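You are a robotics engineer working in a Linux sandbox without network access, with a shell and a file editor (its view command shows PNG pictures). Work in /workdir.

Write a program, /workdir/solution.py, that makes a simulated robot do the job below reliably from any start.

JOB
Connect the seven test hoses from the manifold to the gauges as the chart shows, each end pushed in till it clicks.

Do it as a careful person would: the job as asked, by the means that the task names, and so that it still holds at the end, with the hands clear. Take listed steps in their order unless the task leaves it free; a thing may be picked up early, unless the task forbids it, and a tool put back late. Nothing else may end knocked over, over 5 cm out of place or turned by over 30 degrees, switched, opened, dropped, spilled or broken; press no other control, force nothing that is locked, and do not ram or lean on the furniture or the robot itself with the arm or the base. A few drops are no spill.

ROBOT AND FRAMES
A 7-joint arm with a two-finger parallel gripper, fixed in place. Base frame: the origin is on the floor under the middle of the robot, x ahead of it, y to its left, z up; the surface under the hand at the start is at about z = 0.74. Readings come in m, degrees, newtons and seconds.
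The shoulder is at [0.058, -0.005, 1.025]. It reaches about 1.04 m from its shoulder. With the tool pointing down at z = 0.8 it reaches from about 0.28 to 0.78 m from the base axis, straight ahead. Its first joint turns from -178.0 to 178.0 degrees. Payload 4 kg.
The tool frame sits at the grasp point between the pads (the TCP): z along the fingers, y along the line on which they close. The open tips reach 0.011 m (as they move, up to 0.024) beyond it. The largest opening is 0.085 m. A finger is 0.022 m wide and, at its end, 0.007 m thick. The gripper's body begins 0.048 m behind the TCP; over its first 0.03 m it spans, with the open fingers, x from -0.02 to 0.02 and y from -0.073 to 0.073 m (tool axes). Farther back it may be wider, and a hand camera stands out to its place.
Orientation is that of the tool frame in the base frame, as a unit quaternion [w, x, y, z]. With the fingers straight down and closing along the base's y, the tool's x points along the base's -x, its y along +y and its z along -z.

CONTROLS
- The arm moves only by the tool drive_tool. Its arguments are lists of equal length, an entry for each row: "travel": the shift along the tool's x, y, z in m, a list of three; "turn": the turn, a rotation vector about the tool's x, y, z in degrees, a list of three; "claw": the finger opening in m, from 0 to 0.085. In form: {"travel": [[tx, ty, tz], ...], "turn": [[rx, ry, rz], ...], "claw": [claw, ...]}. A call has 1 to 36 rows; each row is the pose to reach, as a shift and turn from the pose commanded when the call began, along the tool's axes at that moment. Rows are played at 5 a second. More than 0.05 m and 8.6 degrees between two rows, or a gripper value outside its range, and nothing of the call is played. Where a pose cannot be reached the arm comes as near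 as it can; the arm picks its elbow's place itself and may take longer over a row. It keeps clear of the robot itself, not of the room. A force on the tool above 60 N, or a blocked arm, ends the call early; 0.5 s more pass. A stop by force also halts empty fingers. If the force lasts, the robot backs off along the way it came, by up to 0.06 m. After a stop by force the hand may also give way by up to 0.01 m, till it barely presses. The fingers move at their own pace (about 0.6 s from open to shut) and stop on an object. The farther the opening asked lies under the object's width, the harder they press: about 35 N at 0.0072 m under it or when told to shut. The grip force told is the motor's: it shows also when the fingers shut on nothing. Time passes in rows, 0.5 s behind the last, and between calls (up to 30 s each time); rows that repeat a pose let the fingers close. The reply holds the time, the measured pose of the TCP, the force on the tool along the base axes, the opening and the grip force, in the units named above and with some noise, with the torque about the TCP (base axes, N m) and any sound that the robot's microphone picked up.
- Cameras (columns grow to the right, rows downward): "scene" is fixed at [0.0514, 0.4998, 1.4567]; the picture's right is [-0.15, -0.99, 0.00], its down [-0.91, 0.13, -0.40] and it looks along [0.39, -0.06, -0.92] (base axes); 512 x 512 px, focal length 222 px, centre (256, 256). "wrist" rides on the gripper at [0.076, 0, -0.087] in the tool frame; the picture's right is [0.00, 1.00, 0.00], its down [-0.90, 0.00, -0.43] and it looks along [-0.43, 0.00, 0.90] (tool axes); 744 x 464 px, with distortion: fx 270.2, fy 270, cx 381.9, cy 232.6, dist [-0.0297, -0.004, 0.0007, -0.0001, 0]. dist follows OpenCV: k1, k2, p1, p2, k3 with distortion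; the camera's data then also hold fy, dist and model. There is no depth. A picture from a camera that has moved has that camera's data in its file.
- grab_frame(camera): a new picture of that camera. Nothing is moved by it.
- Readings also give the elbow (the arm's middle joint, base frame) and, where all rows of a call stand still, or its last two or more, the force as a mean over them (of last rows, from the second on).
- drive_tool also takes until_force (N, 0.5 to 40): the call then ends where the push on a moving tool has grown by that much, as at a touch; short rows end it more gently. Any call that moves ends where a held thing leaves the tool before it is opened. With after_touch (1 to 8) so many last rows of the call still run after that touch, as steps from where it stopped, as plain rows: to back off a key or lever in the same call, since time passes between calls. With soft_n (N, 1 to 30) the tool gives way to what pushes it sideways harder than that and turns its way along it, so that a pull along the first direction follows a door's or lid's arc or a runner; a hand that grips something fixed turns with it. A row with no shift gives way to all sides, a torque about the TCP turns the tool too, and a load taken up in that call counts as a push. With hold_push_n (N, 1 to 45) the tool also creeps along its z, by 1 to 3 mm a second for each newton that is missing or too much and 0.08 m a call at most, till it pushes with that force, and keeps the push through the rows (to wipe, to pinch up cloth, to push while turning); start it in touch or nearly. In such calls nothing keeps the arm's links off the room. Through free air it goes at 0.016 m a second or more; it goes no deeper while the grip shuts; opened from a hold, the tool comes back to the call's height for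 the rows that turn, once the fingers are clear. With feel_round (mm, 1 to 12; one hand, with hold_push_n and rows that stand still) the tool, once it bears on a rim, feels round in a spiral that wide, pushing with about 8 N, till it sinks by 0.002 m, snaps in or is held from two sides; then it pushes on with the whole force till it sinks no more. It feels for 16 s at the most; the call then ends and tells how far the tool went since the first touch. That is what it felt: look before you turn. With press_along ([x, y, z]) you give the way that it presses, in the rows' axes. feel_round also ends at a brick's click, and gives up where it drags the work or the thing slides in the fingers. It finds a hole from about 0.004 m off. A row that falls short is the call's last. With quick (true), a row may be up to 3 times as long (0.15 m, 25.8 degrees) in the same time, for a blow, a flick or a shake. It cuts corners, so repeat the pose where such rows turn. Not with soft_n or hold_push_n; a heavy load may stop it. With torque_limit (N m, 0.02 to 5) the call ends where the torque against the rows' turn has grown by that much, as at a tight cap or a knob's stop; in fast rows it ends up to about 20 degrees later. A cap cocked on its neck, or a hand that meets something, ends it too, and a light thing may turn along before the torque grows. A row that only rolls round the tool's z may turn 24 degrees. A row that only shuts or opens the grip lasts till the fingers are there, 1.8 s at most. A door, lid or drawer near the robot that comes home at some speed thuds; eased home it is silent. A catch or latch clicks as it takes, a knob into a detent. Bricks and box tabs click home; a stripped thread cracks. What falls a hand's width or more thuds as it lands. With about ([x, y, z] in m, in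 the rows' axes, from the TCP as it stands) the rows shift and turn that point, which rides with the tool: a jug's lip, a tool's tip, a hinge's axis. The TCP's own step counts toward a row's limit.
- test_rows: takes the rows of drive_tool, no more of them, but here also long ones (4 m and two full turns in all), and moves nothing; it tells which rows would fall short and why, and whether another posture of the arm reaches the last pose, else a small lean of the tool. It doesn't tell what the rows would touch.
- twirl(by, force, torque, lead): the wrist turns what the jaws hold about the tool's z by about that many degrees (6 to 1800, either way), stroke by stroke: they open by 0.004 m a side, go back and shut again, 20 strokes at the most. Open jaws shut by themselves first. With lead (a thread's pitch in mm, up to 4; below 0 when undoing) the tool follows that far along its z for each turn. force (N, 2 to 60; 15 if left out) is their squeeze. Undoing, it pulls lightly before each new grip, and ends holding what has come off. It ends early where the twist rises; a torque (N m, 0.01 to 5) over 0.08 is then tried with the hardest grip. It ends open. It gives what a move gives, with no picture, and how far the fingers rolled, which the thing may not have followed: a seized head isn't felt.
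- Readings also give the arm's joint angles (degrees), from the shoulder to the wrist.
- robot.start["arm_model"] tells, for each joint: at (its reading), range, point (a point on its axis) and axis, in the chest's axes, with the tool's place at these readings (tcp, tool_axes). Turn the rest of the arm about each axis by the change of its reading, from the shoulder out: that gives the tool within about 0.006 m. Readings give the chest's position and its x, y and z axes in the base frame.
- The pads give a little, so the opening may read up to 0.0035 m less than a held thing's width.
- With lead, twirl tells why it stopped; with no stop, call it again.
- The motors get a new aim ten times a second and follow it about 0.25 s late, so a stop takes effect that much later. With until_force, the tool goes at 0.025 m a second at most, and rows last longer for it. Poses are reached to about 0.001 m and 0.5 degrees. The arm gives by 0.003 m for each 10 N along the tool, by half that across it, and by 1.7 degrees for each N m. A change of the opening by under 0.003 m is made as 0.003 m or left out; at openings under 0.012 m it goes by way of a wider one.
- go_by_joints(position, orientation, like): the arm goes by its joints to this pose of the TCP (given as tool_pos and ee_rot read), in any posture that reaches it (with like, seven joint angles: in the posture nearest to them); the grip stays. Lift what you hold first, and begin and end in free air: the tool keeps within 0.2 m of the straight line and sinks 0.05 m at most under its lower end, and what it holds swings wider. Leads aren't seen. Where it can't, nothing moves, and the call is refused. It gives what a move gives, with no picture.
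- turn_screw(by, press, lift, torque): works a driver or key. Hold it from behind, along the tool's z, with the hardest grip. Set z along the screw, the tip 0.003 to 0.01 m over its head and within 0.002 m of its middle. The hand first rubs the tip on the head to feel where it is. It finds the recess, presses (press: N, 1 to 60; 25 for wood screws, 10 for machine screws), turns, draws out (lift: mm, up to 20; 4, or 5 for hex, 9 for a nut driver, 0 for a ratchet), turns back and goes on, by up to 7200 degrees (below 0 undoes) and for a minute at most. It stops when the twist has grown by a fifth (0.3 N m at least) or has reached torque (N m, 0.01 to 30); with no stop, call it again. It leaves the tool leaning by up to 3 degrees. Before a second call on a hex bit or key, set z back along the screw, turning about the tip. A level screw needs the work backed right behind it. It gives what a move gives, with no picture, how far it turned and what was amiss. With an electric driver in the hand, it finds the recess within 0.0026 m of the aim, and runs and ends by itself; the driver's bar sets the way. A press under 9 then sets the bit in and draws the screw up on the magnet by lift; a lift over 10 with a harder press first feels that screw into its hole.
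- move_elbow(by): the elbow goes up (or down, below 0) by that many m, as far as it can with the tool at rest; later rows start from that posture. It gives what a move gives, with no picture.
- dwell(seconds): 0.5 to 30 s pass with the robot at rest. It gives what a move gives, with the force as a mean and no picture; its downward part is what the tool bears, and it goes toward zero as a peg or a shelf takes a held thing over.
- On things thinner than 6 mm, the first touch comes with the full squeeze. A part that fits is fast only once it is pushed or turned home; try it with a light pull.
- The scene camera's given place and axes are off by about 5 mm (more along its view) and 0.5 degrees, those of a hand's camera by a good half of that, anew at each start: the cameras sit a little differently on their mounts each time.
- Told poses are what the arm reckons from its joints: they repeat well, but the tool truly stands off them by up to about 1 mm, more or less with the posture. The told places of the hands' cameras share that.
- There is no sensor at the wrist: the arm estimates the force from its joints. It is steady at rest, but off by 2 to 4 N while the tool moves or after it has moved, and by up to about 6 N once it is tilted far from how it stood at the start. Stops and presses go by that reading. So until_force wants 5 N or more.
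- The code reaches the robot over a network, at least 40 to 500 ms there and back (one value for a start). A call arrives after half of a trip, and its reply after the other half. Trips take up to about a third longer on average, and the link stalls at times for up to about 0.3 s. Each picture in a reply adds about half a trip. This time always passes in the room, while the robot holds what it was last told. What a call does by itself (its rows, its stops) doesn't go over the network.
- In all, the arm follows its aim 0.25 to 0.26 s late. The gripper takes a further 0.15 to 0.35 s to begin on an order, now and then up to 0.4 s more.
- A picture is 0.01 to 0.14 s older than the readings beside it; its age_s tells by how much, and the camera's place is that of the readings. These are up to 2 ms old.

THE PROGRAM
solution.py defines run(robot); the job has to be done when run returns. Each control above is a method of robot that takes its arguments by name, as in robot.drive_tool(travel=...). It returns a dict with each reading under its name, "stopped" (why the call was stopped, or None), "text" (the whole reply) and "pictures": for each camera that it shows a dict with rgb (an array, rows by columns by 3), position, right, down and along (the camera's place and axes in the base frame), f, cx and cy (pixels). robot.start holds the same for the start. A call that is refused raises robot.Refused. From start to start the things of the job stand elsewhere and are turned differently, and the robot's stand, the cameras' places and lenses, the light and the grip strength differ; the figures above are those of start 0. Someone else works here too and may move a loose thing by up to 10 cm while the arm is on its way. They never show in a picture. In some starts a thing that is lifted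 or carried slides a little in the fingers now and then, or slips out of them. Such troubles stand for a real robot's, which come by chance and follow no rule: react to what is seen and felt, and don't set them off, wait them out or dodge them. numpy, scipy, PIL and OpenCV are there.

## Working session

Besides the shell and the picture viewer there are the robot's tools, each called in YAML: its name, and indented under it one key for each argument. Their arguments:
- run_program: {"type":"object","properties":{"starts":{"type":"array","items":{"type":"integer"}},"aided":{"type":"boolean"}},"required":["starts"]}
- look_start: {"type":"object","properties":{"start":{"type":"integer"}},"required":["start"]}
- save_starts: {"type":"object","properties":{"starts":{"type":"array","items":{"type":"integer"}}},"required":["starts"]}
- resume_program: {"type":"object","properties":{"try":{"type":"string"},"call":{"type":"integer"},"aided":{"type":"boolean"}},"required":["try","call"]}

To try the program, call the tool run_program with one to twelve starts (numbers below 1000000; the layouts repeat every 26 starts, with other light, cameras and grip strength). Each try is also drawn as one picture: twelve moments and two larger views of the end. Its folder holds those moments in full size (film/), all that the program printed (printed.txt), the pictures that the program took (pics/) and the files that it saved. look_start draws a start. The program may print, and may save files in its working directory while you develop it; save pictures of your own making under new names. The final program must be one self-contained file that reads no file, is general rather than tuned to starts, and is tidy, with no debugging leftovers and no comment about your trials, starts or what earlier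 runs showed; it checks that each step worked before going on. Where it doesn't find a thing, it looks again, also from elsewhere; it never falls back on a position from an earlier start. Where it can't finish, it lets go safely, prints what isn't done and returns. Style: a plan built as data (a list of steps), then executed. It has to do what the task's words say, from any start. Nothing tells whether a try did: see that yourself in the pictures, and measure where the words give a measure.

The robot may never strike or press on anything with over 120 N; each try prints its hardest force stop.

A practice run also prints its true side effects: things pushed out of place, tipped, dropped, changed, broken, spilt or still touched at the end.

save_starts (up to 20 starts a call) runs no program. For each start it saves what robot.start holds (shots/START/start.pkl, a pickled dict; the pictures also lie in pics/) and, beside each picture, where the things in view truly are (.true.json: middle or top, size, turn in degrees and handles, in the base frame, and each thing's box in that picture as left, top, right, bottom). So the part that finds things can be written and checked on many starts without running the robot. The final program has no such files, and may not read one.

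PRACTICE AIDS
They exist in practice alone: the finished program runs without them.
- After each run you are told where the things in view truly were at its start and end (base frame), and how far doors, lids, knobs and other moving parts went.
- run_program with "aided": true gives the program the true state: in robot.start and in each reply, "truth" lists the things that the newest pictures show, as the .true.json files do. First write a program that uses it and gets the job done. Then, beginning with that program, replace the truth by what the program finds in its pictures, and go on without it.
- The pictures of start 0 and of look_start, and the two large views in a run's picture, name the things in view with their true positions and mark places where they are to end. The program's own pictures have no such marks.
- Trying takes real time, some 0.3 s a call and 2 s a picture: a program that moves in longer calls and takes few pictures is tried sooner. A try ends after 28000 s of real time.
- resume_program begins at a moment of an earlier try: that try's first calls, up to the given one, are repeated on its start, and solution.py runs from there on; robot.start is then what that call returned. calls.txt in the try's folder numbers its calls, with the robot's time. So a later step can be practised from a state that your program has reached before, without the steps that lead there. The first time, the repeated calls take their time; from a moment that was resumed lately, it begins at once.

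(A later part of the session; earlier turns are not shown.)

run_program:
  starts: [0,2,6,12,14,15,17,18,20,23,24,25]

```text
start 0: the program ran to its end; ended at 37 s after 30 calls; force stops 0; side effects: none; picture: runs/014_start0/film.png
truly, at the start (base frame, m): red test hose middle [0.469, 0.242, 0.743]; red hose plug middle [0.378, 0.301, 0.747], turned 126.0 degrees; red hose plug middle [0.406, 0.33, 0.747], turned 141.0 degrees; blue test hose middle [0.013, 0.634, 0.743]; blue hose plug middle [0.079, 0.549, 0.747], turned 139.0 degrees; blue hose plug middle [0.106, 0.58, 0.747], turned 147.0 degrees; yellow test hose middle [0.691, 0.388, 0.743]; yellow hose plug middle [0.593, 0.433, 0.747], turned 148.0 degrees; yellow hose plug middle [0.616, 0.466, 0.747], turned 145.0 degrees; green test hose middle [0.14, 0.784, 0.744]; green hose plug middle [0.229, 0.724, 0.748], turned -22.0 degrees; green hose plug middle [0.248, 0.761, 0.747], turned 175.0 degrees; white test hose middle [0.533, 0.184, 0.745]; white hose plug middle [0.432, 0.217, 0.747], turned 90.0 degrees; white hose plug middle [0.448, 0.25, 0.748], turned -27.0 degrees; orange test hose middle [0.155, 0.73, 0.745]
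truly, at the end (base frame, m): red test hose middle [0.469, 0.242, 0.743]; red hose plug middle [0.378, 0.301, 0.747], turned 126.0 degrees; red hose plug middle [0.406, 0.33, 0.747], turned 141.0 degrees; blue test hose middle [0.013, 0.634, 0.743]; blue hose plug middle [0.079, 0.549, 0.747], turned 139.0 degrees; blue hose plug middle [0.106, 0.58, 0.747], turned 147.0 degrees; yellow test hose middle [0.691, 0.388, 0.743]; yellow hose plug middle [0.593, 0.433, 0.747], turned 148.0 degrees; yellow hose plug middle [0.616, 0.466, 0.747], turned 145.0 degrees; green test hose middle [0.14, 0.784, 0.744]; green hose plug middle [0.229, 0.724, 0.748], turned -22.0 degrees; green hose plug middle [0.248, 0.761, 0.747], turned 175.0 degrees; white test hose middle [0.533, 0.184, 0.745]; white hose plug middle [0.432, 0.217, 0.747], turned 90.0 degrees; white hose plug middle [0.448, 0.25, 0.748], turned -27.0 degrees; orange test hose middle [0.155, 0.73, 0.745]
[64.0, 14.2, -3.3, 99.2, 13.2, 43.2, -26.8] 9.9
0 [ True] every row is in reach
[85.7, 28.4, 23.6, 121.4, 29.7, -0.3, -49.5] 12.5
1 [ True] every row is in reach
[24.5, 46.2, -8.6, 88.2, 133.1, -55.1, -61.7] 16.8
2 [ True] every row is in reach
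[15.9, 18.4, -3.2, 125.0, 101.4, -16.8, -77.2] 20.4
3 [ True] every row is in reach
[99.1, 23.3, 63.8, 123.9, 154.7, -18.8, -148.9] 23.8
4 [ True] would fall short: row 1 (row 1: the arm would meet the robot's body; short by 0.284 m and 25.0 degrees; another posture of the arm reaches the last pose)
short
[101.2, 18.9, 51.1, 121.6, 168.3, -21.8, -175.3] 26.5
5 [ True] would fall short: row 1 (row 1: the arm would meet the robot's body; short by 0.371 m and 14.0 degrees; another posture of the arm reaches the last pose)
short
[101.1, 18.8, 51.1, 121.7, 168.2, -21.8, -175.2] 28.3
6 [ True] would fall short: row 1 (row 1: the arm would meet the robot's body; short by 0.225 m and 71.0 degrees; another posture of the arm reaches the last pose)
short
[101.1, 18.8, 51.1, 121.7, 168.2, -21.8, -175.2] 30.1
grip 27.8 0.0
dict_keys(['stopped', 'text', 'taken', 'pictures'])

start 2: the program ran to its end; ended at 53 s after 30 calls; force stops 0; side effects: none; picture: runs/014_start2/film.png
truly, at the start (base frame, m): red test hose middle [0.421, -0.27, 0.745]; red hose plug middle [0.397, -0.164, 0.747], turned 63.0 degrees; red hose plug middle [0.438, -0.163, 0.748], turned -89.0 degrees; blue test hose middle [0.286, 0.357, 0.743]; blue hose plug middle [0.323, 0.256, 0.747], turned 123.0 degrees; blue hose plug middle [0.357, 0.276, 0.747], turned 131.0 degrees; yellow test hose middle [0.563, -0.288, 0.743]; yellow hose plug middle [0.573, -0.18, 0.747], turned 76.0 degrees; yellow hose plug middle [0.612, -0.192, 0.747], turned 75.0 degrees; green test hose middle [0.561, 0.375, 0.743]; green hose plug middle [0.597, 0.273, 0.747], turned 124.0 degrees; green hose plug middle [0.632, 0.293, 0.747], turned 119.0 degrees; white test hose middle [0.283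, -0.265, 0.743]; white hose plug middle [0.296, -0.158, 0.747], turned 76.0 degrees; white hose plug middle [0.334, -0.17, 0.747], turned 69.0 degrees; orange test hose middle [0.48, 0.299, 0.743]
truly, at the end (base frame, m): red test hose middle [0.421, -0.27, 0.745]; red hose plug middle [0.397, -0.164, 0.747], turned 63.0 degrees; red hose plug middle [0.438, -0.163, 0.748], turned -89.0 degrees; blue test hose middle [0.286, 0.357, 0.743]; blue hose plug middle [0.323, 0.256, 0.747], turned 123.0 degrees; blue hose plug middle [0.357, 0.276, 0.747], turned 131.0 degrees; yellow test hose middle [0.563, -0.288, 0.743]; yellow hose plug middle [0.573, -0.18, 0.747], turned 76.0 degrees; yellow hose plug middle [0.612, -0.192, 0.747], turned 75.0 degrees; green test hose middle [0.561, 0.375, 0.743]; green hose plug middle [0.597, 0.273, 0.747], turned 124.0 degrees; green hose plug middle [0.632, 0.293, 0.747], turned 119.0 degrees; white test hose middle [0.283, -0.265, 0.743]; white hose plug middle [0.296, -0.158, 0.747], turned 76.0 degrees; white hose plug middle [0.334, -0.17, 0.747], turned 69.0 degrees; orange test hose middle [0.48, 0.299, 0.743]
[2.5, -9.4, -0.7, 124.1, -3.6, 40.1, 8.2] 8.2
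0 [False] would fall short: row 1 (row 1: joint 4 at its end (1 is at the shoulder); short by 0.029 m and 2.0 degrees; no clear posture reaches the last pose from here; it does with the tool turned by [12.0, 2.0, 8.0] degrees about the base axes)
short
[-28.8, 8.2, -34.4, 145.0, -25.7, -4.6, 31.2] 12.7
1 [ True] every row is in reach
[-71.2, 65.3, -72.0, 100.4, 21.6, 53.7, 80.7] 17.0
2 [ True] every row is in reach
[-105.3, 36.8, -67.1, 122.5, 7.6, 19.6, 52.3] 21.1
3 [ True] every row is in reach
[-79.9, 5.3, -52.7, 137.8, 8.1, 9.0, 33.7] 24.1
4 [ True] every row is in reach
[-1.9, -0.1, -38.3, 141.0, -11.7, 9.4, -20.0] 31.0
5 [ True] every row is in reach
[24.9, 31.1, -65.9, 128.6, 79.1, 66.0, -132.0] 39.2
6 [ True] every row is in reach
[20.4, 45.2, -40.5, 106.3, 64.2, 82.1, -155.3] 43.3
grip 29.0 0.0
dict_keys(['stopped', 'text', 'taken', 'pictures'])

start 6: the program ran to its end; ended at 34 s after 30 calls; force stops 0; side effects: none; picture: runs/014_start6/film.png
truly, at the start (base frame, m): red test hose middle [0.516, 0.271, 0.743]; red hose plug middle [0.411, 0.284, 0.747], turned 171.0 degrees; red hose plug middle [0.442, 0.309, 0.747], turned 86.0 degrees; blue test hose middle [0.131, 0.633, 0.743]; blue hose plug middle [0.195, 0.546, 0.747], turned 137.0 degrees; blue hose plug middle [0.222, 0.576, 0.747], turned 145.0 degrees; yellow test hose middle [0.752, 0.375, 0.743]; yellow hose plug middle [0.655, 0.423, 0.747], turned 147.0 degrees; yellow hose plug middle [0.679, 0.455, 0.747], turned 143.0 degrees; green test hose middle [0.215, 0.808, 0.745]; green hose plug middle [0.3, 0.743, 0.747], turned 94.0 degrees; green hose plug middle [0.319, 0.779, 0.747], turned 93.0 degrees; white test hose middle [0.63, 0.174, 0.743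]; white hose plug middle [0.531, 0.214, 0.747], turned 151.0 degrees; white hose plug middle [0.552, 0.248, 0.747], turned 135.0 degrees; orange test hose middle [0.192, 0.769, 0.745]
truly, at the end (base frame, m): red test hose middle [0.516, 0.271, 0.743]; red hose plug middle [0.411, 0.284, 0.747], turned 171.0 degrees; red hose plug middle [0.442, 0.309, 0.747], turned 86.0 degrees; yellow test hose middle [0.752, 0.375, 0.743]; yellow hose plug middle [0.655, 0.423, 0.747], turned 147.0 degrees; yellow hose plug middle [0.679, 0.455, 0.747], turned 143.0 degrees; green test hose middle [0.215, 0.808, 0.745]; green hose plug middle [0.319, 0.779, 0.747], turned 93.0 degrees; white test hose middle [0.63, 0.174, 0.743]; white hose plug middle [0.531, 0.214, 0.747], turned 151.0 degrees; white hose plug middle [0.552, 0.248, 0.747], turned 135.0 degrees; black test hose middle [0.646, 0.291, 0.743]; black hose plug middle [0.547, 0.334, 0.747], turned 150.0 degrees; black hose plug middle [0.57, 0.367, 0.747], turned 144.0 degrees; hose chart middle [0.768, 0.7, 0.913], turned -49.0 degrees
[56.5, 12.7, 0.4, 101.0, 7.9, 41.7, -16.6] 8.7
0 [ True] every row is in reach
[70.7, 26.8, 17.6, 122.7, 19.4, -1.6, -32.7] 10.8
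1 [ True] every row is in reach
[-11.9, 85.3, -94.7, 83.1, 54.8, 64.4, 48.1] 14.6
2 [ True] every row is in reach
[-39.4, 44.9, -75.2, 119.3, 78.3, 26.8, -38.8] 17.8
3 [ True] every row is in reach
[-10.6, 31.4, -68.3, 120.5, 76.0, 47.0, -56.5] 19.7
4 [ True] every row is in reach
[30.6, 38.2, -67.3, 111.5, 72.6, 40.3, -97.1] 23.0
5 [ True] every row is in reach
[64.0, 43.5, -52.5, 98.0, 81.2, 63.7, -107.4] 25.0
6 [ True] every row is in reach
[66.5, 61.0, -33.5, 62.7, 66.0, 92.7, -132.0] 28.2
grip 25.8 0.0
dict_keys(['stopped', 'text', 'taken', 'pictures'])

start 12: the program ran to its end; ended at 40 s after 30 calls; force stops 0; side effects: none; picture: runs/014_start12/film.png
truly, at the start (base frame, m): red test hose middle [0.687, 0.182, 0.743]; red hose plug middle [0.604, 0.252, 0.747], turned 126.0 degrees; red hose plug middle [0.635, 0.277, 0.747], turned 120.0 degrees; blue test hose middle [0.331, 0.595, 0.743]; blue hose plug middle [0.415, 0.532, 0.747], turned 162.0 degrees; blue hose plug middle [0.429, 0.552, 0.747], turned 156.0 degrees; yellow test hose middle [0.687, 0.312, 0.749]; yellow hose plug middle [0.602, 0.382, 0.747], turned 78.0 degrees; green test hose middle [0.341, 0.737, 0.745]; green hose plug middle [0.399, 0.654, 0.748], turned -65.0 degrees; green hose plug middle [0.425, 0.671, 0.747], turned -13.0 degrees; white test hose middle [0.582, 0.092, 0.743]; white hose plug middle [0.511, 0.172, 0.747], turned 123.0 degrees; white hose plug middle [0.545, 0.193, 0.747], turned 116.0 degrees; orange test hose middle [0.237, 0.662, 0.744]; orange hose plug middle [0.318, 0.588, 0.748], turned -34.0 degrees
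truly, at the end (base frame, m): red test hose middle [0.687, 0.182, 0.743]; red hose plug middle [0.604, 0.252, 0.747], turned 126.0 degrees; red hose plug middle [0.635, 0.277, 0.747], turned 120.0 degrees; blue test hose middle [0.331, 0.595, 0.743]; blue hose plug middle [0.415, 0.532, 0.747], turned 162.0 degrees; blue hose plug middle [0.429, 0.552, 0.747], turned 156.0 degrees; yellow test hose middle [0.687, 0.312, 0.749]; yellow hose plug middle [0.592, 0.344, 0.747], turned -146.0 degrees; yellow hose plug middle [0.602, 0.382, 0.747], turned 78.0 degrees; green test hose middle [0.341, 0.737, 0.745]; green hose plug middle [0.399, 0.654, 0.748], turned -65.0 degrees; green hose plug middle [0.425, 0.671, 0.747], turned -13.0 degrees; white test hose middle [0.582, 0.092, 0.743]; white hose plug middle [0.511, 0.172, 0.747], turned 123.0 degrees; white hose plug middle [0.545, 0.193, 0.747], turned 116.0 degrees; orange test hose middle [0.237, 0.662, 0.744]
[46.2, 15.4, 0.4, 97.6, -0.2, 41.4, 0.4] 8.6
0 [ True] every row is in reach
[44.8, 28.3, -1.1, 118.7, -0.2, -1.0, 0.5] 11.3
1 [ True] every row is in reach
[-8.7, 74.3, -72.4, 66.7, 26.3, 64.9, 74.9] 15.1
2 [ True] every row is in reach
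[-28.3, 37.8, -49.2, 106.0, 18.7, 17.2, 22.8] 18.7
3 [ True] every row is in reach
[20.8, 20.4, -9.4, 114.3, 33.8, 18.6, -8.6] 21.4
4 [ True] every row is in reach
[44.9, 22.3, -24.4, 113.3, 10.6, 16.9, -32.6] 25.3
5 [ True] every row is in reach
[78.7, 29.0, -12.5, 106.6, 65.2, 33.1, -95.7] 29.1
6 [ True] every row is in reach
[76.0, 54.1, 2.9, 68.5, 42.8, 71.1, -117.3] 32.7
grip 23.8 0.0
dict_keys(['stopped', 'text', 'taken', 'pictures'])

start 14: the program ran to its end; ended at 30 s after 30 calls; force stops 0; side effects: none; picture: runs/014_start14/film.png
truly, at the start (base frame, m): red test hose middle [0.612, 0.074, 0.743]; red hose plug middle [0.548, 0.162, 0.747], turned 119.0 degrees; red hose plug middle [0.585, 0.177, 0.747], turned 119.0 degrees; blue test hose middle [0.092, 0.524, 0.743]; blue hose plug middle [0.158, 0.439, 0.747], turned 139.0 degrees; blue hose plug middle [0.184, 0.469, 0.747], turned 146.0 degrees; yellow test hose middle [0.81, 0.201, 0.743]; yellow hose plug middle [0.717, 0.255, 0.747], turned 143.0 degrees; yellow hose plug middle [0.743, 0.285, 0.747], turned 139.0 degrees; green test hose middle [0.257, 0.693, 0.743]; green hose plug middle [0.289, 0.589, 0.747], turned 121.0 degrees; green hose plug middle [0.324, 0.608, 0.747], turned 116.0 degrees; white test hose middle [0.592, -0.019, 0.743]; white hose plug middle [0.508, 0.047, 0.747], turned 129.0 degrees; white hose plug middle [0.537, 0.074, 0.747], turned 128.0 degrees; orange test hose middle [0.172, 0.482, 0.745]
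truly, at the end (base frame, m): red test hose middle [0.612, 0.074, 0.743]; red hose plug middle [0.548, 0.162, 0.747], turned 119.0 degrees; red hose plug middle [0.585, 0.177, 0.747], turned 119.0 degrees; blue test hose middle [0.092, 0.524, 0.743]; yellow test hose middle [0.81, 0.201, 0.743]; yellow hose plug middle [0.717, 0.255, 0.747], turned 143.0 degrees; yellow hose plug middle [0.743, 0.285, 0.747], turned 139.0 degrees; green test hose middle [0.257, 0.693, 0.743]; white test hose middle [0.592, -0.019, 0.743]; white hose plug middle [0.508, 0.047, 0.747], turned 129.0 degrees; white hose plug middle [0.537, 0.074, 0.747], turned 128.0 degrees; orange test hose middle [0.172, 0.482, 0.745]; orange hose plug middle [0.232, 0.392, 0.747], turned 132.0 degrees; orange hose plug middle [0.261, 0.42, 0.747], turned -167.0 degrees; black test hose middle [0.7, 0.198, 0.743]; black hose plug middle [0.622, 0.272, 0.747], turned 132.0 degrees
[51.8, 2.0, 7.3, 113.5, -0.2, 38.8, -0.3] 7.0
0 [ True] every row is in reach
[44.7, 19.5, -0.3, 136.2, -4.2, -9.6, 3.0] 8.9
1 [ True] every row is in reach
[-25.2, 76.5, -83.6, 89.0, 38.2, 60.5, 63.6] 12.2
2 [ True] every row is in reach
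[-54.5, 39.3, -67.8, 118.8, 35.6, 17.9, 14.1] 15.0
3 [ True] every row is in reach
[-8.4, 11.8, -34.2, 128.7, 47.0, 16.6, -18.5] 16.8
4 [ True] every row is in reach
[34.9, 13.2, -39.7, 128.6, 31.8, 12.5, -60.8] 19.8
5 [ True] every row is in reach
[84.7, 22.5, -16.3, 118.1, 68.6, 38.3, -110.2] 21.9
6 [ True] every row is in reach
[78.1, 44.9, -0.5, 89.5, 45.9, 67.5, -131.3] 24.8
grip 30.4 0.0
dict_keys(['stopped', 'text', 'taken', 'pictures'])

start 15: the program ran to its end; ended at 40 s after 30 calls; force stops 0; side effects: none; picture: runs/014_start15/film.png
truly, at the start (base frame, m): red test hose middle [0.479, -0.219, 0.743]; red hose plug middle [0.518, -0.119, 0.747], turned 35.0 degrees; red hose plug middle [0.553, -0.14, 0.747], turned 35.0 degrees; blue test hose middle [0.612, 0.289, 0.743]; blue hose plug middle [0.537, 0.211, 0.747], turned 57.0 degrees; blue hose plug middle [0.571, 0.19, 0.747], turned 65.0 degrees; yellow test hose middle [0.84, -0.327, 0.743]; yellow hose plug middle [0.819, -0.221, 0.747], turned 94.0 degrees; yellow hose plug middle [0.859, -0.22, 0.747], turned 90.0 degrees; green test hose middle [0.75, 0.378, 0.746]; green hose plug middle [0.761, 0.272, 0.747], turned -85.0 degrees; green hose plug middle [0.797, 0.286, 0.748], turned -58.0 degrees; white test hose middle [0.57, -0.316, 0.743]; white hose plug middle [0.528, -0.219, 0.747], turned 104.0 degrees; white hose plug middle [0.563, -0.208, 0.747], turned 104.0 degrees; orange test hose middle [0.699, 0.299, 0.743]
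truly, at the end (base frame, m): red test hose middle [0.479, -0.219, 0.743]; red hose plug middle [0.518, -0.119, 0.747], turned 35.0 degrees; red hose plug middle [0.553, -0.14, 0.747], turned 35.0 degrees; yellow test hose middle [0.84, -0.327, 0.743]; yellow hose plug middle [0.819, -0.221, 0.747], turned 94.0 degrees; yellow hose plug middle [0.859, -0.22, 0.747], turned 90.0 degrees; white test hose middle [0.57, -0.316, 0.743]; white hose plug middle [0.528, -0.219, 0.747], turned 104.0 degrees; white hose plug middle [0.563, -0.208, 0.747], turned 104.0 degrees; orange test hose middle [0.699, 0.299, 0.743]; black test hose middle [0.726, -0.371, 0.743]; black hose plug middle [0.701, -0.266, 0.747], turned 98.0 degrees; black hose plug middle [0.741, -0.264, 0.747], turned 89.0 degrees; hose chart middle [0.989, 0.122, 0.913], turned -89.0 degrees
[-0.1, 12.3, -1.7, 101.6, 3.6, 40.8, -8.0] 9.3
0 [ True] every row is in reach
[9.1, 26.1, 9.4, 123.6, 11.1, -3.5, -17.1] 11.9
1 [ True] every row is in reach
[-62.2, 77.4, -81.7, 77.9, 37.6, 61.1, 63.3] 15.7
2 [ True] every row is in reach
[-82.8, 35.7, -55.8, 114.6, 35.1, 13.6, 4.8] 19.3
3 [ True] every row is in reach
[-36.6, 17.8, -23.8, 119.9, 49.9, 21.5, -28.1] 21.9
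4 [ True] every row is in reach
[-3.5, 22.3, -31.3, 115.1, 31.5, 17.9, -58.3] 25.7
5 [ True] every row is in reach
[40.9, 28.8, -4.1, 105.8, 59.3, 33.4, -96.3] 28.3
6 [ True] every row is in reach
[33.5, 53.8, 9.2, 70.0, 36.9, 71.3, -118.1] 31.9
grip 32.3 0.0
dict_keys(['stopped', 'text', 'taken', 'pictures'])

start 17: the program ran to its end; ended at 27 s after 30 calls; force stops 0; side effects: none; picture: runs/014_start17/film.png
truly, at the start (base frame, m): red test hose middle [0.023, -0.476, 0.743]; red hose plug middle [0.13, -0.49, 0.747], turned -45.0 degrees; red hose plug middle [0.118, -0.528, 0.747], turned -26.0 degrees; blue test hose middle [0.72, -0.476, 0.743]; blue hose plug middle [0.642, -0.401, 0.747], turned -33.0 degrees; blue hose plug middle [0.62, -0.435, 0.747], turned -25.0 degrees; yellow test hose middle [0.043, -0.671, 0.743]; yellow hose plug middle [0.15, -0.681, 0.748], turned -15.0 degrees; yellow hose plug middle [0.139, -0.719, 0.747], turned -15.0 degrees; green test hose middle [0.682, -0.711, 0.743]; green hose plug middle [0.576, -0.731, 0.747], turned 25.0 degrees; green hose plug middle [0.591, -0.768, 0.747], turned 20.0 degrees; white test hose middle [0.122, -0.453, 0.748]; white hose plug middle [0.221, -0.416, 0.747], turned -3.0 degrees; white hose plug middle [0.229, -0.455, 0.747], turned 11.0 degrees; orange test hose middle [0.605, -0.544, 0.743]
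truly, at the end (base frame, m): red test hose middle [0.023, -0.476, 0.743]; red hose plug middle [0.13, -0.49, 0.747], turned -45.0 degrees; red hose plug middle [0.118, -0.528, 0.747], turned -26.0 degrees; blue test hose middle [0.72, -0.476, 0.743]; yellow test hose middle [0.043, -0.671, 0.743]; yellow hose plug middle [0.15, -0.681, 0.748], turned -15.0 degrees; yellow hose plug middle [0.139, -0.719, 0.747], turned -15.0 degrees; green test hose middle [0.682, -0.711, 0.743]; green hose plug middle [0.576, -0.731, 0.747], turned 25.0 degrees; green hose plug middle [0.591, -0.768, 0.747], turned 20.0 degrees; white test hose middle [0.122, -0.453, 0.748]; white hose plug middle [0.221, -0.416, 0.747], turned -3.0 degrees; white hose plug middle [0.229, -0.455, 0.747], turned 11.0 degrees; orange test hose middle [0.605, -0.544, 0.743]; orange hose plug middle [0.498, -0.557, 0.747], turned 20.0 degrees; orange hose plug middle [0.51, -0.595, 0.747], turned 20.0 degrees
[-48.7, 22.1, 0.6, 87.6, 21.1, 52.7, -51.8] 4.1
0 [ True] every row is in reach
[-33.0, 34.3, 19.6, 107.6, 40.1, 18.5, -80.0] 6.0
1 [ True] every row is in reach
[-79.9, 40.5, 14.4, 101.3, 106.0, -51.3, -55.3] 8.9
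2 [ True] every row is in reach
[-57.7, 11.8, 32.9, 137.7, 44.0, -6.7, -48.6] 11.9
3 [ True] every row is in reach
[-23.4, 20.8, 43.8, 119.5, 22.6, 30.7, -41.8] 13.7
4 [ True] every row is in reach
[-20.4, 36.3, 25.1, 88.0, -6.8, 30.4, -52.3] 16.8
5 [ True] every row is in reach
[-9.7, 56.0, 36.4, 56.8, 3.6, 55.0, -65.2] 18.5
6 [False] would fall short: row 1 (row 1: joint 4 at its end (1 is at the shoulder); short by 0.04 m and 13.0 degrees; no clear posture reaches the last pose from here; it does with the tool turned by [-21.0, -7.0, 20.0] degrees about the base axes)
short
[-34.0, 81.5, 46.0, 3.0, -4.7, 110.2, -101.7] 21.6
grip 24.2 0.0
dict_keys(['stopped', 'text', 'taken', 'pictures'])

start 18: the program ran to its end; ended at 40 s after 30 calls; force stops 0; side effects: none; picture: runs/014_start18/film.png
truly, at the start (base frame, m): red test hose middle [0.689, 0.128, 0.745]; red hose plug middle [0.597, 0.184, 0.747], turned -150.0 degrees; red hose plug middle [0.62, 0.212, 0.747], turned -154.0 degrees; blue test hose middle [0.152, 0.566, 0.743]; blue hose plug middle [0.187, 0.465, 0.747], turned 120.0 degrees; blue hose plug middle [0.222, 0.485, 0.747], turned 128.0 degrees; yellow test hose middle [0.751, 0.258, 0.743]; yellow hose plug middle [0.677, 0.337, 0.747], turned 124.0 degrees; yellow hose plug middle [0.711, 0.358, 0.747], turned 124.0 degrees; green test hose middle [0.232, 0.752, 0.743]; green hose plug middle [0.27, 0.651, 0.747], turned 93.0 degrees; green hose plug middle [0.304, 0.671, 0.747], turned 120.0 degrees; white test hose middle [0.551, 0.063, 0.743]; white hose plug middle [0.483, 0.147, 0.747], turned 123.0 degrees; white hose plug middle [0.518, 0.166, 0.747], turned 115.0 degrees; orange test hose middle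 [0.258, 0.618, 0.743]
truly, at the end (base frame, m): red test hose middle [0.689, 0.128, 0.745]; red hose plug middle [0.597, 0.184, 0.747], turned -150.0 degrees; red hose plug middle [0.62, 0.212, 0.747], turned -154.0 degrees; yellow test hose middle [0.751, 0.258, 0.743]; yellow hose plug middle [0.677, 0.337, 0.747], turned 124.0 degrees; yellow hose plug middle [0.711, 0.358, 0.747], turned 124.0 degrees; white test hose middle [0.551, 0.063, 0.743]; white hose plug middle [0.483, 0.147, 0.747], turned 123.0 degrees; white hose plug middle [0.518, 0.166, 0.747], turned 115.0 degrees; orange test hose middle [0.258, 0.618, 0.743]; orange hose plug middle [0.368, 0.605, 0.747], turned 169.0 degrees; black test hose middle [0.724, 0.134, 0.745]; black hose plug middle [0.673, 0.229, 0.748], turned -72.0 degrees; black hose plug middle [0.71, 0.241, 0.747], turned 118.0 degrees; hose chart middle [0.741, 0.573, 0.913], turned -47.0 degrees
[46.8, 14.3, 1.0, 98.8, -0.3, 41.6, 0.4] 7.9
0 [ True] every row is in reach
[45.4, 27.6, -0.6, 120.5, -0.7, -2.4, 0.8] 10.7
1 [ True] every row is in reach
[-10.4, 75.6, -75.6, 69.1, 29.8, 64.9, 72.5] 14.6
2 [ True] every row is in reach
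[-31.5, 38.6, -52.7, 107.4, 24.1, 17.4, 18.8] 18.5
3 [ True] every row is in reach
[17.2, 19.8, -13.7, 115.7, 38.6, 19.0, -13.1] 21.3
4 [ True] every row is in reach
[43.1, 21.7, -27.4, 114.9, 15.5, 16.6, -37.7] 25.3
5 [ True] every row is in reach
[95.3, 27.3, 9.5, 108.5, 51.5, 24.6, -85.9] 28.3
6 [ True] every row is in reach
[85.6, 54.3, 21.2, 71.5, 28.9, 64.9, -110.6] 32.2
grip 23.1 0.0
dict_keys(['stopped', 'text', 'taken', 'pictures'])

start 20: the program ran to its end; ended at 30 s after 30 calls; force stops 0; side effects: none; picture: runs/014_start20/film.png
truly, at the start (base frame, m): red test hose middle [0.407, -0.342, 0.743]; red hose plug middle [0.399, -0.234, 0.747], turned 80.0 degrees; red hose plug middle [0.438, -0.238, 0.747], turned 74.0 degrees; blue test hose middle [0.352, 0.201, 0.743]; blue hose plug middle [0.333, 0.095, 0.747], turned 90.0 degrees; blue hose plug middle [0.373, 0.095, 0.747], turned 98.0 degrees; yellow test hose middle [0.581, -0.379, 0.743]; yellow hose plug middle [0.584, -0.271, 0.747], turned 81.0 degrees; yellow hose plug middle [0.623, -0.28, 0.747], turned 78.0 degrees; green test hose middle [0.61, 0.299, 0.743]; green hose plug middle [0.545, 0.213, 0.747], turned 67.0 degrees; green hose plug middle [0.581, 0.195, 0.747], turned 62.0 degrees; white test hose middle [0.268, -0.284, 0.743]; white hose plug middle [0.299, -0.182, 0.747], turned 62.0 degrees; white hose plug middle [0.335, -0.2, 0.747], turned 27.0 degrees; orange test hose middle [0.492, 0.293, 0.743]
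truly, at the end (base frame, m): red test hose middle [0.407, -0.342, 0.743]; red hose plug middle [0.399, -0.234, 0.747], turned 80.0 degrees; red hose plug middle [0.438, -0.238, 0.747], turned 74.0 degrees; blue test hose middle [0.352, 0.201, 0.743]; blue hose plug middle [0.333, 0.095, 0.747], turned 90.0 degrees; blue hose plug middle [0.373, 0.095, 0.747], turned 98.0 degrees; yellow test hose middle [0.581, -0.379, 0.743]; yellow hose plug middle [0.584, -0.271, 0.747], turned 81.0 degrees; yellow hose plug middle [0.623, -0.28, 0.747], turned 78.0 degrees; green test hose middle [0.61, 0.299, 0.743]; green hose plug middle [0.545, 0.213, 0.747], turned 67.0 degrees; green hose plug middle [0.581, 0.195, 0.747], turned 62.0 degrees; white test hose middle [0.268, -0.284, 0.743]; white hose plug middle [0.299, -0.182, 0.747], turned 62.0 degrees; white hose plug middle [0.335, -0.2, 0.747], turned 27.0 degrees; orange test hose middle [0.492, 0.293, 0.743]
[-15.0, -13.6, -1.8, 126.9, -6.8, 42.0, 14.0] 7.7
0 [False] would fall short: row 1 (row 1: joint 4 at its end (1 is at the shoulder); short by 0.057 m and 3.0 degrees; no clear posture reaches the last pose from here; it does with the tool turned by [-8.0, 11.0, -6.0] degrees about the base axes)
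short
[-19.2, -3.4, -4.4, 145.0, -38.7, 10.5, 48.3] 10.2
1 [ True] every row is in reach
[-48.8, 38.4, -0.1, 104.9, -41.8, 65.8, 143.2] 14.0
2 [ True] every row is in reach
[-64.5, 18.7, 14.9, 124.5, -62.4, 46.6, 123.7] 16.9
3 [ True] every row is in reach
[-43.1, -0.3, 6.8, 141.2, -38.1, 12.7, 86.3] 19.1
4 [False] would fall short: row 1 (row 1: joint 4 at its end (1 is at the shoulder); short by 0.168 m and 15.0 degrees; another posture of the arm reaches the last pose)
short
[-98.9, -31.2, -52.5, 145.1, -58.8, 53.0, 80.3] 22.7
5 [ True] would fall short: row 1 (row 1: joint 4 at its end (1 is at the shoulder); short by 0.241 m and 12.0 degrees; another posture of the arm reaches the last pose)
short
[-94.1, -31.3, -52.5, 144.8, -58.4, 51.1, 75.5] 23.8
6 [ True] would fall short: row 1 (row 1: the arm would meet the robot's body; short by 0.126 m and 66.0 degrees; another posture of the arm reaches the last pose)
short
[-82.4, -26.7, -58.2, 144.9, -56.4, 35.1, 55.1] 25.3
grip 29.7 0.0
dict_keys(['stopped', 'text', 'taken', 'pictures'])

start 23: the program ran to its end; ended at 39 s after 30 calls; force stops 0; side effects: none; picture: runs/014_start23/film.png
truly, at the start (base frame, m): red test hose middle [0.547, 0.182, 0.743]; red hose plug middle [0.443, 0.216, 0.747], turned 148.0 degrees; red hose plug middle [0.465, 0.25, 0.747], turned 146.0 degrees; blue test hose middle [0.13, 0.571, 0.743]; blue hose plug middle [0.175, 0.473, 0.747], turned 126.0 degrees; blue hose plug middle [0.208, 0.497, 0.747], turned 157.0 degrees; yellow test hose middle [0.806, 0.276, 0.743]; yellow hose plug middle [0.706, 0.317, 0.747], turned 150.0 degrees; yellow hose plug middle [0.728, 0.35, 0.747], turned 147.0 degrees; green test hose middle [0.339, 0.708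, 0.743]; green hose plug middle [0.356, 0.601, 0.747], turned 113.0 degrees; green hose plug middle [0.394, 0.615, 0.747], turned 109.0 degrees; white test hose middle [0.61, 0.021, 0.743]; white hose plug middle [0.543, 0.105, 0.747], turned 124.0 degrees; white hose plug middle [0.578, 0.124, 0.747], turned 103.0 degrees; orange test hose middle [0.22, 0.526, 0.752]
truly, at the end (base frame, m): red test hose middle [0.547, 0.182, 0.743]; red hose plug middle [0.443, 0.216, 0.747], turned 148.0 degrees; red hose plug middle [0.465, 0.25, 0.747], turned 146.0 degrees; blue test hose middle [0.13, 0.571, 0.743]; blue hose plug middle [0.208, 0.497, 0.747], turned 157.0 degrees; yellow test hose middle [0.806, 0.276, 0.743]; yellow hose plug middle [0.706, 0.317, 0.747], turned 150.0 degrees; yellow hose plug middle [0.728, 0.35, 0.747], turned 147.0 degrees; green test hose middle [0.339, 0.708, 0.743]; green hose plug middle [0.356, 0.601, 0.747], turned 113.0 degrees; green hose plug middle [0.394, 0.615, 0.747], turned 109.0 degrees; white test hose middle [0.61, 0.021, 0.743]; white hose plug middle [0.543, 0.105, 0.747], turned 124.0 degrees; white hose plug middle [0.578, 0.124, 0.747], turned 103.0 degrees; orange test hose middle [0.22, 0.526, 0.752]; orange hose plug middle [0.231, 0.421, 0.747], turned -111.0 degrees
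[44.1, 10.3, 0.1, 104.3, 0.2, 39.9, -0.3] 7.1
0 [ True] every row is in reach
[43.3, 25.0, -0.7, 126.3, 0.5, -5.5, -0.4] 10.0
1 [ True] every row is in reach
[-17.2, 76.3, -79.6, 76.4, 34.1, 63.6, 68.8] 13.9
2 [ True] every row is in reach
[-40.6, 38.8, -58.2, 111.8, 31.1, 17.0, 14.1] 17.7
3 [ True] every row is in reach
[6.0, 17.3, -22.4, 120.4, 44.2, 18.5, -16.9] 20.4
4 [ True] every row is in reach
[37.8, 19.2, -32.4, 119.8, 21.9, 14.7, -45.9] 24.2
5 [ True] every row is in reach
[92.2, 25.3, 3.2, 112.7, 60.8, 27.8, -97.3] 27.2
6 [ True] every row is in reach
[82.9, 50.5, 15.2, 78.4, 34.7, 64.3, -117.1] 30.9
grip 27.8 0.0
dict_keys(['stopped', 'text', 'taken', 'pictures'])

start 24: the program ran to its end; ended at 31 s after 30 calls; force stops 0; side effects: none; picture: runs/014_start24/film.png
truly, at the start (base frame, m): red test hose middle [0.282, -0.591, 0.745]; red hose plug middle [0.348, -0.506, 0.748], turned -137.0 degrees; red hose plug middle [0.375, -0.534, 0.748], turned -140.0 degrees; blue test hose middle [0.661, -0.168, 0.743]; blue hose plug middle [0.555, -0.188, 0.747], turned 22.0 degrees; blue hose plug middle [0.57, -0.225, 0.747], turned 30.0 degrees; yellow test hose middle [0.359, -0.696, 0.743]; yellow hose plug middle [0.456, -0.648, 0.747], turned 19.0 degrees; yellow hose plug middle [0.467, -0.686, 0.747], turned 16.0 degrees; green test hose middle [0.856, -0.251, 0.743]; green hose plug middle [0.754, -0.286, 0.747], turned 33.0 degrees; green hose plug middle [0.774, -0.321, 0.747], turned 28.0 degrees; white test hose middle [0.16, -0.492, 0.743]; white hose plug middle [0.256, -0.443, 0.747], turned 15.0 degrees; white hose plug middle [0.268, -0.482, 0.747], turned -37.0 degrees; orange test hose middle [0.805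, -0.168, 0.743]
truly, at the end (base frame, m): red test hose middle [0.282, -0.591, 0.745]; red hose plug middle [0.348, -0.506, 0.748], turned -137.0 degrees; red hose plug middle [0.375, -0.534, 0.748], turned -140.0 degrees; blue test hose middle [0.661, -0.168, 0.743]; blue hose plug middle [0.555, -0.188, 0.747], turned 22.0 degrees; blue hose plug middle [0.57, -0.225, 0.747], turned 30.0 degrees; yellow test hose middle [0.359, -0.696, 0.743]; yellow hose plug middle [0.456, -0.648, 0.747], turned 19.0 degrees; yellow hose plug middle [0.467, -0.686, 0.747], turned 16.0 degrees; green test hose middle [0.856, -0.251, 0.743]; green hose plug middle [0.754, -0.286, 0.747], turned 33.0 degrees; green hose plug middle [0.774, -0.321, 0.747], turned 28.0 degrees; white test hose middle [0.16, -0.492, 0.743]; white hose plug middle [0.256, -0.443, 0.747], turned 15.0 degrees; white hose plug middle [0.268, -0.482, 0.747], turned -37.0 degrees; orange test hose middle [0.805, -0.168, 0.743]
[-36.0, 16.5, -1.3, 95.9, 8.4, 42.7, -17.2] 6.6
0 [ True] every row is in reach
[-24.1, 29.2, 14.0, 117.3, 17.5, 1.2, -30.3] 8.6
1 [ True] every row is in reach
[-99.3, 78.6, -83.6, 77.0, 42.1, 59.1, 57.6] 11.9
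2 [ True] every row is in reach
[-115.0, 32.7, -50.7, 115.8, 43.6, 10.8, -11.1] 14.9
3 [ True] every row is in reach
[-71.9, 20.5, -26.0, 116.4, 54.7, 27.9, -39.0] 16.8
4 [ True] every row is in reach
[-40.6, 27.7, -31.9, 107.2, 40.7, 22.8, -70.0] 20.0
5 [ True] every row is in reach
[-6.4, 35.4, -13.8, 94.5, 59.9, 41.9, -93.8] 21.9
6 [ True] every row is in reach
[-11.3, 60.2, 1.1, 54.9, 40.9, 81.5, -117.7] 25.0
grip 26.5 0.0
dict_keys(['stopped', 'text', 'taken', 'pictures'])

start 25: the program ran to its end; ended at 33 s after 30 calls; force stops 0; side effects: none; picture: runs/014_start25/film.png
truly, at the start (base frame, m): red test hose middle [0.4, -0.177, 0.743]; red hose plug middle [0.321, -0.101, 0.747], turned 121.0 degrees; red hose plug middle [0.355, -0.079, 0.747], turned 126.0 degrees; blue test hose middle [0.302, 0.424, 0.743]; blue hose plug middle [0.307, 0.316, 0.747], turned 104.0 degrees; blue hose plug middle [0.346, 0.326, 0.747], turned 112.0 degrees; yellow test hose middle [0.564, -0.203, 0.743]; yellow hose plug middle [0.646, -0.134, 0.747], turned 36.0 degrees; yellow hose plug middle [0.663, -0.161, 0.747], turned 16.0 degrees; green test hose middle [0.566, 0.405, 0.743]; green hose plug middle [0.552, 0.298, 0.747], turned 97.0 degrees; green hose plug middle [0.592, 0.301, 0.747], turned 92.0 degrees; white test hose middle [0.273, -0.31, 0.743]; white hose plug middle [0.288, -0.204, 0.747], turned 63.0 degrees; white hose plug middle [0.326, -0.217, 0.747], turned 59.0 degrees; orange test hose middle [0.471, 0.406, 0.743]
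truly, at the end (base frame, m): red test hose middle [0.4, -0.177, 0.743]; red hose plug middle [0.321, -0.101, 0.747], turned 121.0 degrees; red hose plug middle [0.355, -0.079, 0.747], turned 126.0 degrees; yellow test hose middle [0.564, -0.203, 0.743]; yellow hose plug middle [0.646, -0.134, 0.747], turned 36.0 degrees; yellow hose plug middle [0.663, -0.161, 0.747], turned 16.0 degrees; green test hose middle [0.566, 0.405, 0.743]; green hose plug middle [0.592, 0.301, 0.747], turned 92.0 degrees; white test hose middle [0.273, -0.31, 0.743]; white hose plug middle [0.288, -0.204, 0.747], turned 63.0 degrees; white hose plug middle [0.326, -0.217, 0.747], turned 59.0 degrees; orange hose plug middle [0.477, 0.298, 0.747], turned 85.0 degrees; black test hose middle [0.453, -0.266, 0.745]; black hose plug middle [0.435, -0.158, 0.748], turned -92.0 degrees; black hose plug middle [0.48, -0.163, 0.747], turned 121.0 degrees; hose chart middle [0.852, 0.108, 0.913], turned -87.0 degrees
[17.5, -13.3, -0.6, 127.0, 10.5, 42.5, -23.1] 9.6
0 [False] would fall short: row 1 (row 1: joint 4 at its end (1 is at the shoulder); short by 0.053 m and 3.0 degrees; no clear posture reaches the last pose from here; it does with the tool turned by [-9.0, 10.0, -6.0] degrees about the base axes)
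short
[6.5, -1.9, -13.7, 145.0, 53.0, 12.0, -69.4] 11.7
1 [ True] would fall short: row 1 (row 1: joint 4 at its end (1 is at the shoulder); short by 0.109 m and 63.0 degrees; another posture of the arm reaches the last pose)
short
[-72.1, 4.5, -82.4, 144.9, 57.1, 5.3, -56.5] 15.6
2 [ True] would fall short: row 1 (row 1: joint 4 at its end (1 is at the shoulder); short by 0.264 m and 9.0 degrees; another posture of the arm reaches the last pose)
short
[-80.1, 7.7, -89.9, 144.9, 65.1, 7.7, -62.4] 17.0
3 [False] would fall short: row 1 (row 1: joint 4 at its end (1 is at the shoulder); short by 0.128 m and 14.0 degrees; no clear posture reaches the last pose from here; it does with the tool turned by [14.0, 2.0, 6.0] degrees about the base axes)
short
[-89.2, 19.9, -103.9, 145.0, 71.8, 25.9, -66.1] 18.3
4 [ True] every row is in reach
[-73.8, -6.6, -117.3, 137.4, 5.2, 10.0, -52.9] 21.3
5 [ True] every row is in reach
[-91.4, -22.6, -158.3, 119.0, 48.4, 35.4, -107.7] 25.0
6 [ True] every row is in reach
[-111.3, -44.5, -144.9, 100.6, 19.8, 57.2, -120.9] 27.9
grip 24.5 0.0
dict_keys(['stopped', 'text', 'taken', 'pictures'])
```

```bash
cd /workdir && ls && wc -l src/*.py && ls dev
```

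```text
coarse.pkl
dev
e1.py
e2.py
e3.py
e4.py
e5.py
lib0.py
ortho.py
pics
runs
shots
solution.py
src
start0
t_fix.py
v
   76 src/a_base.py
  140 src/b_arm.py
   45 src/c_picture.py
   42 src/d_bench.py
  303 total
survey1.py
```

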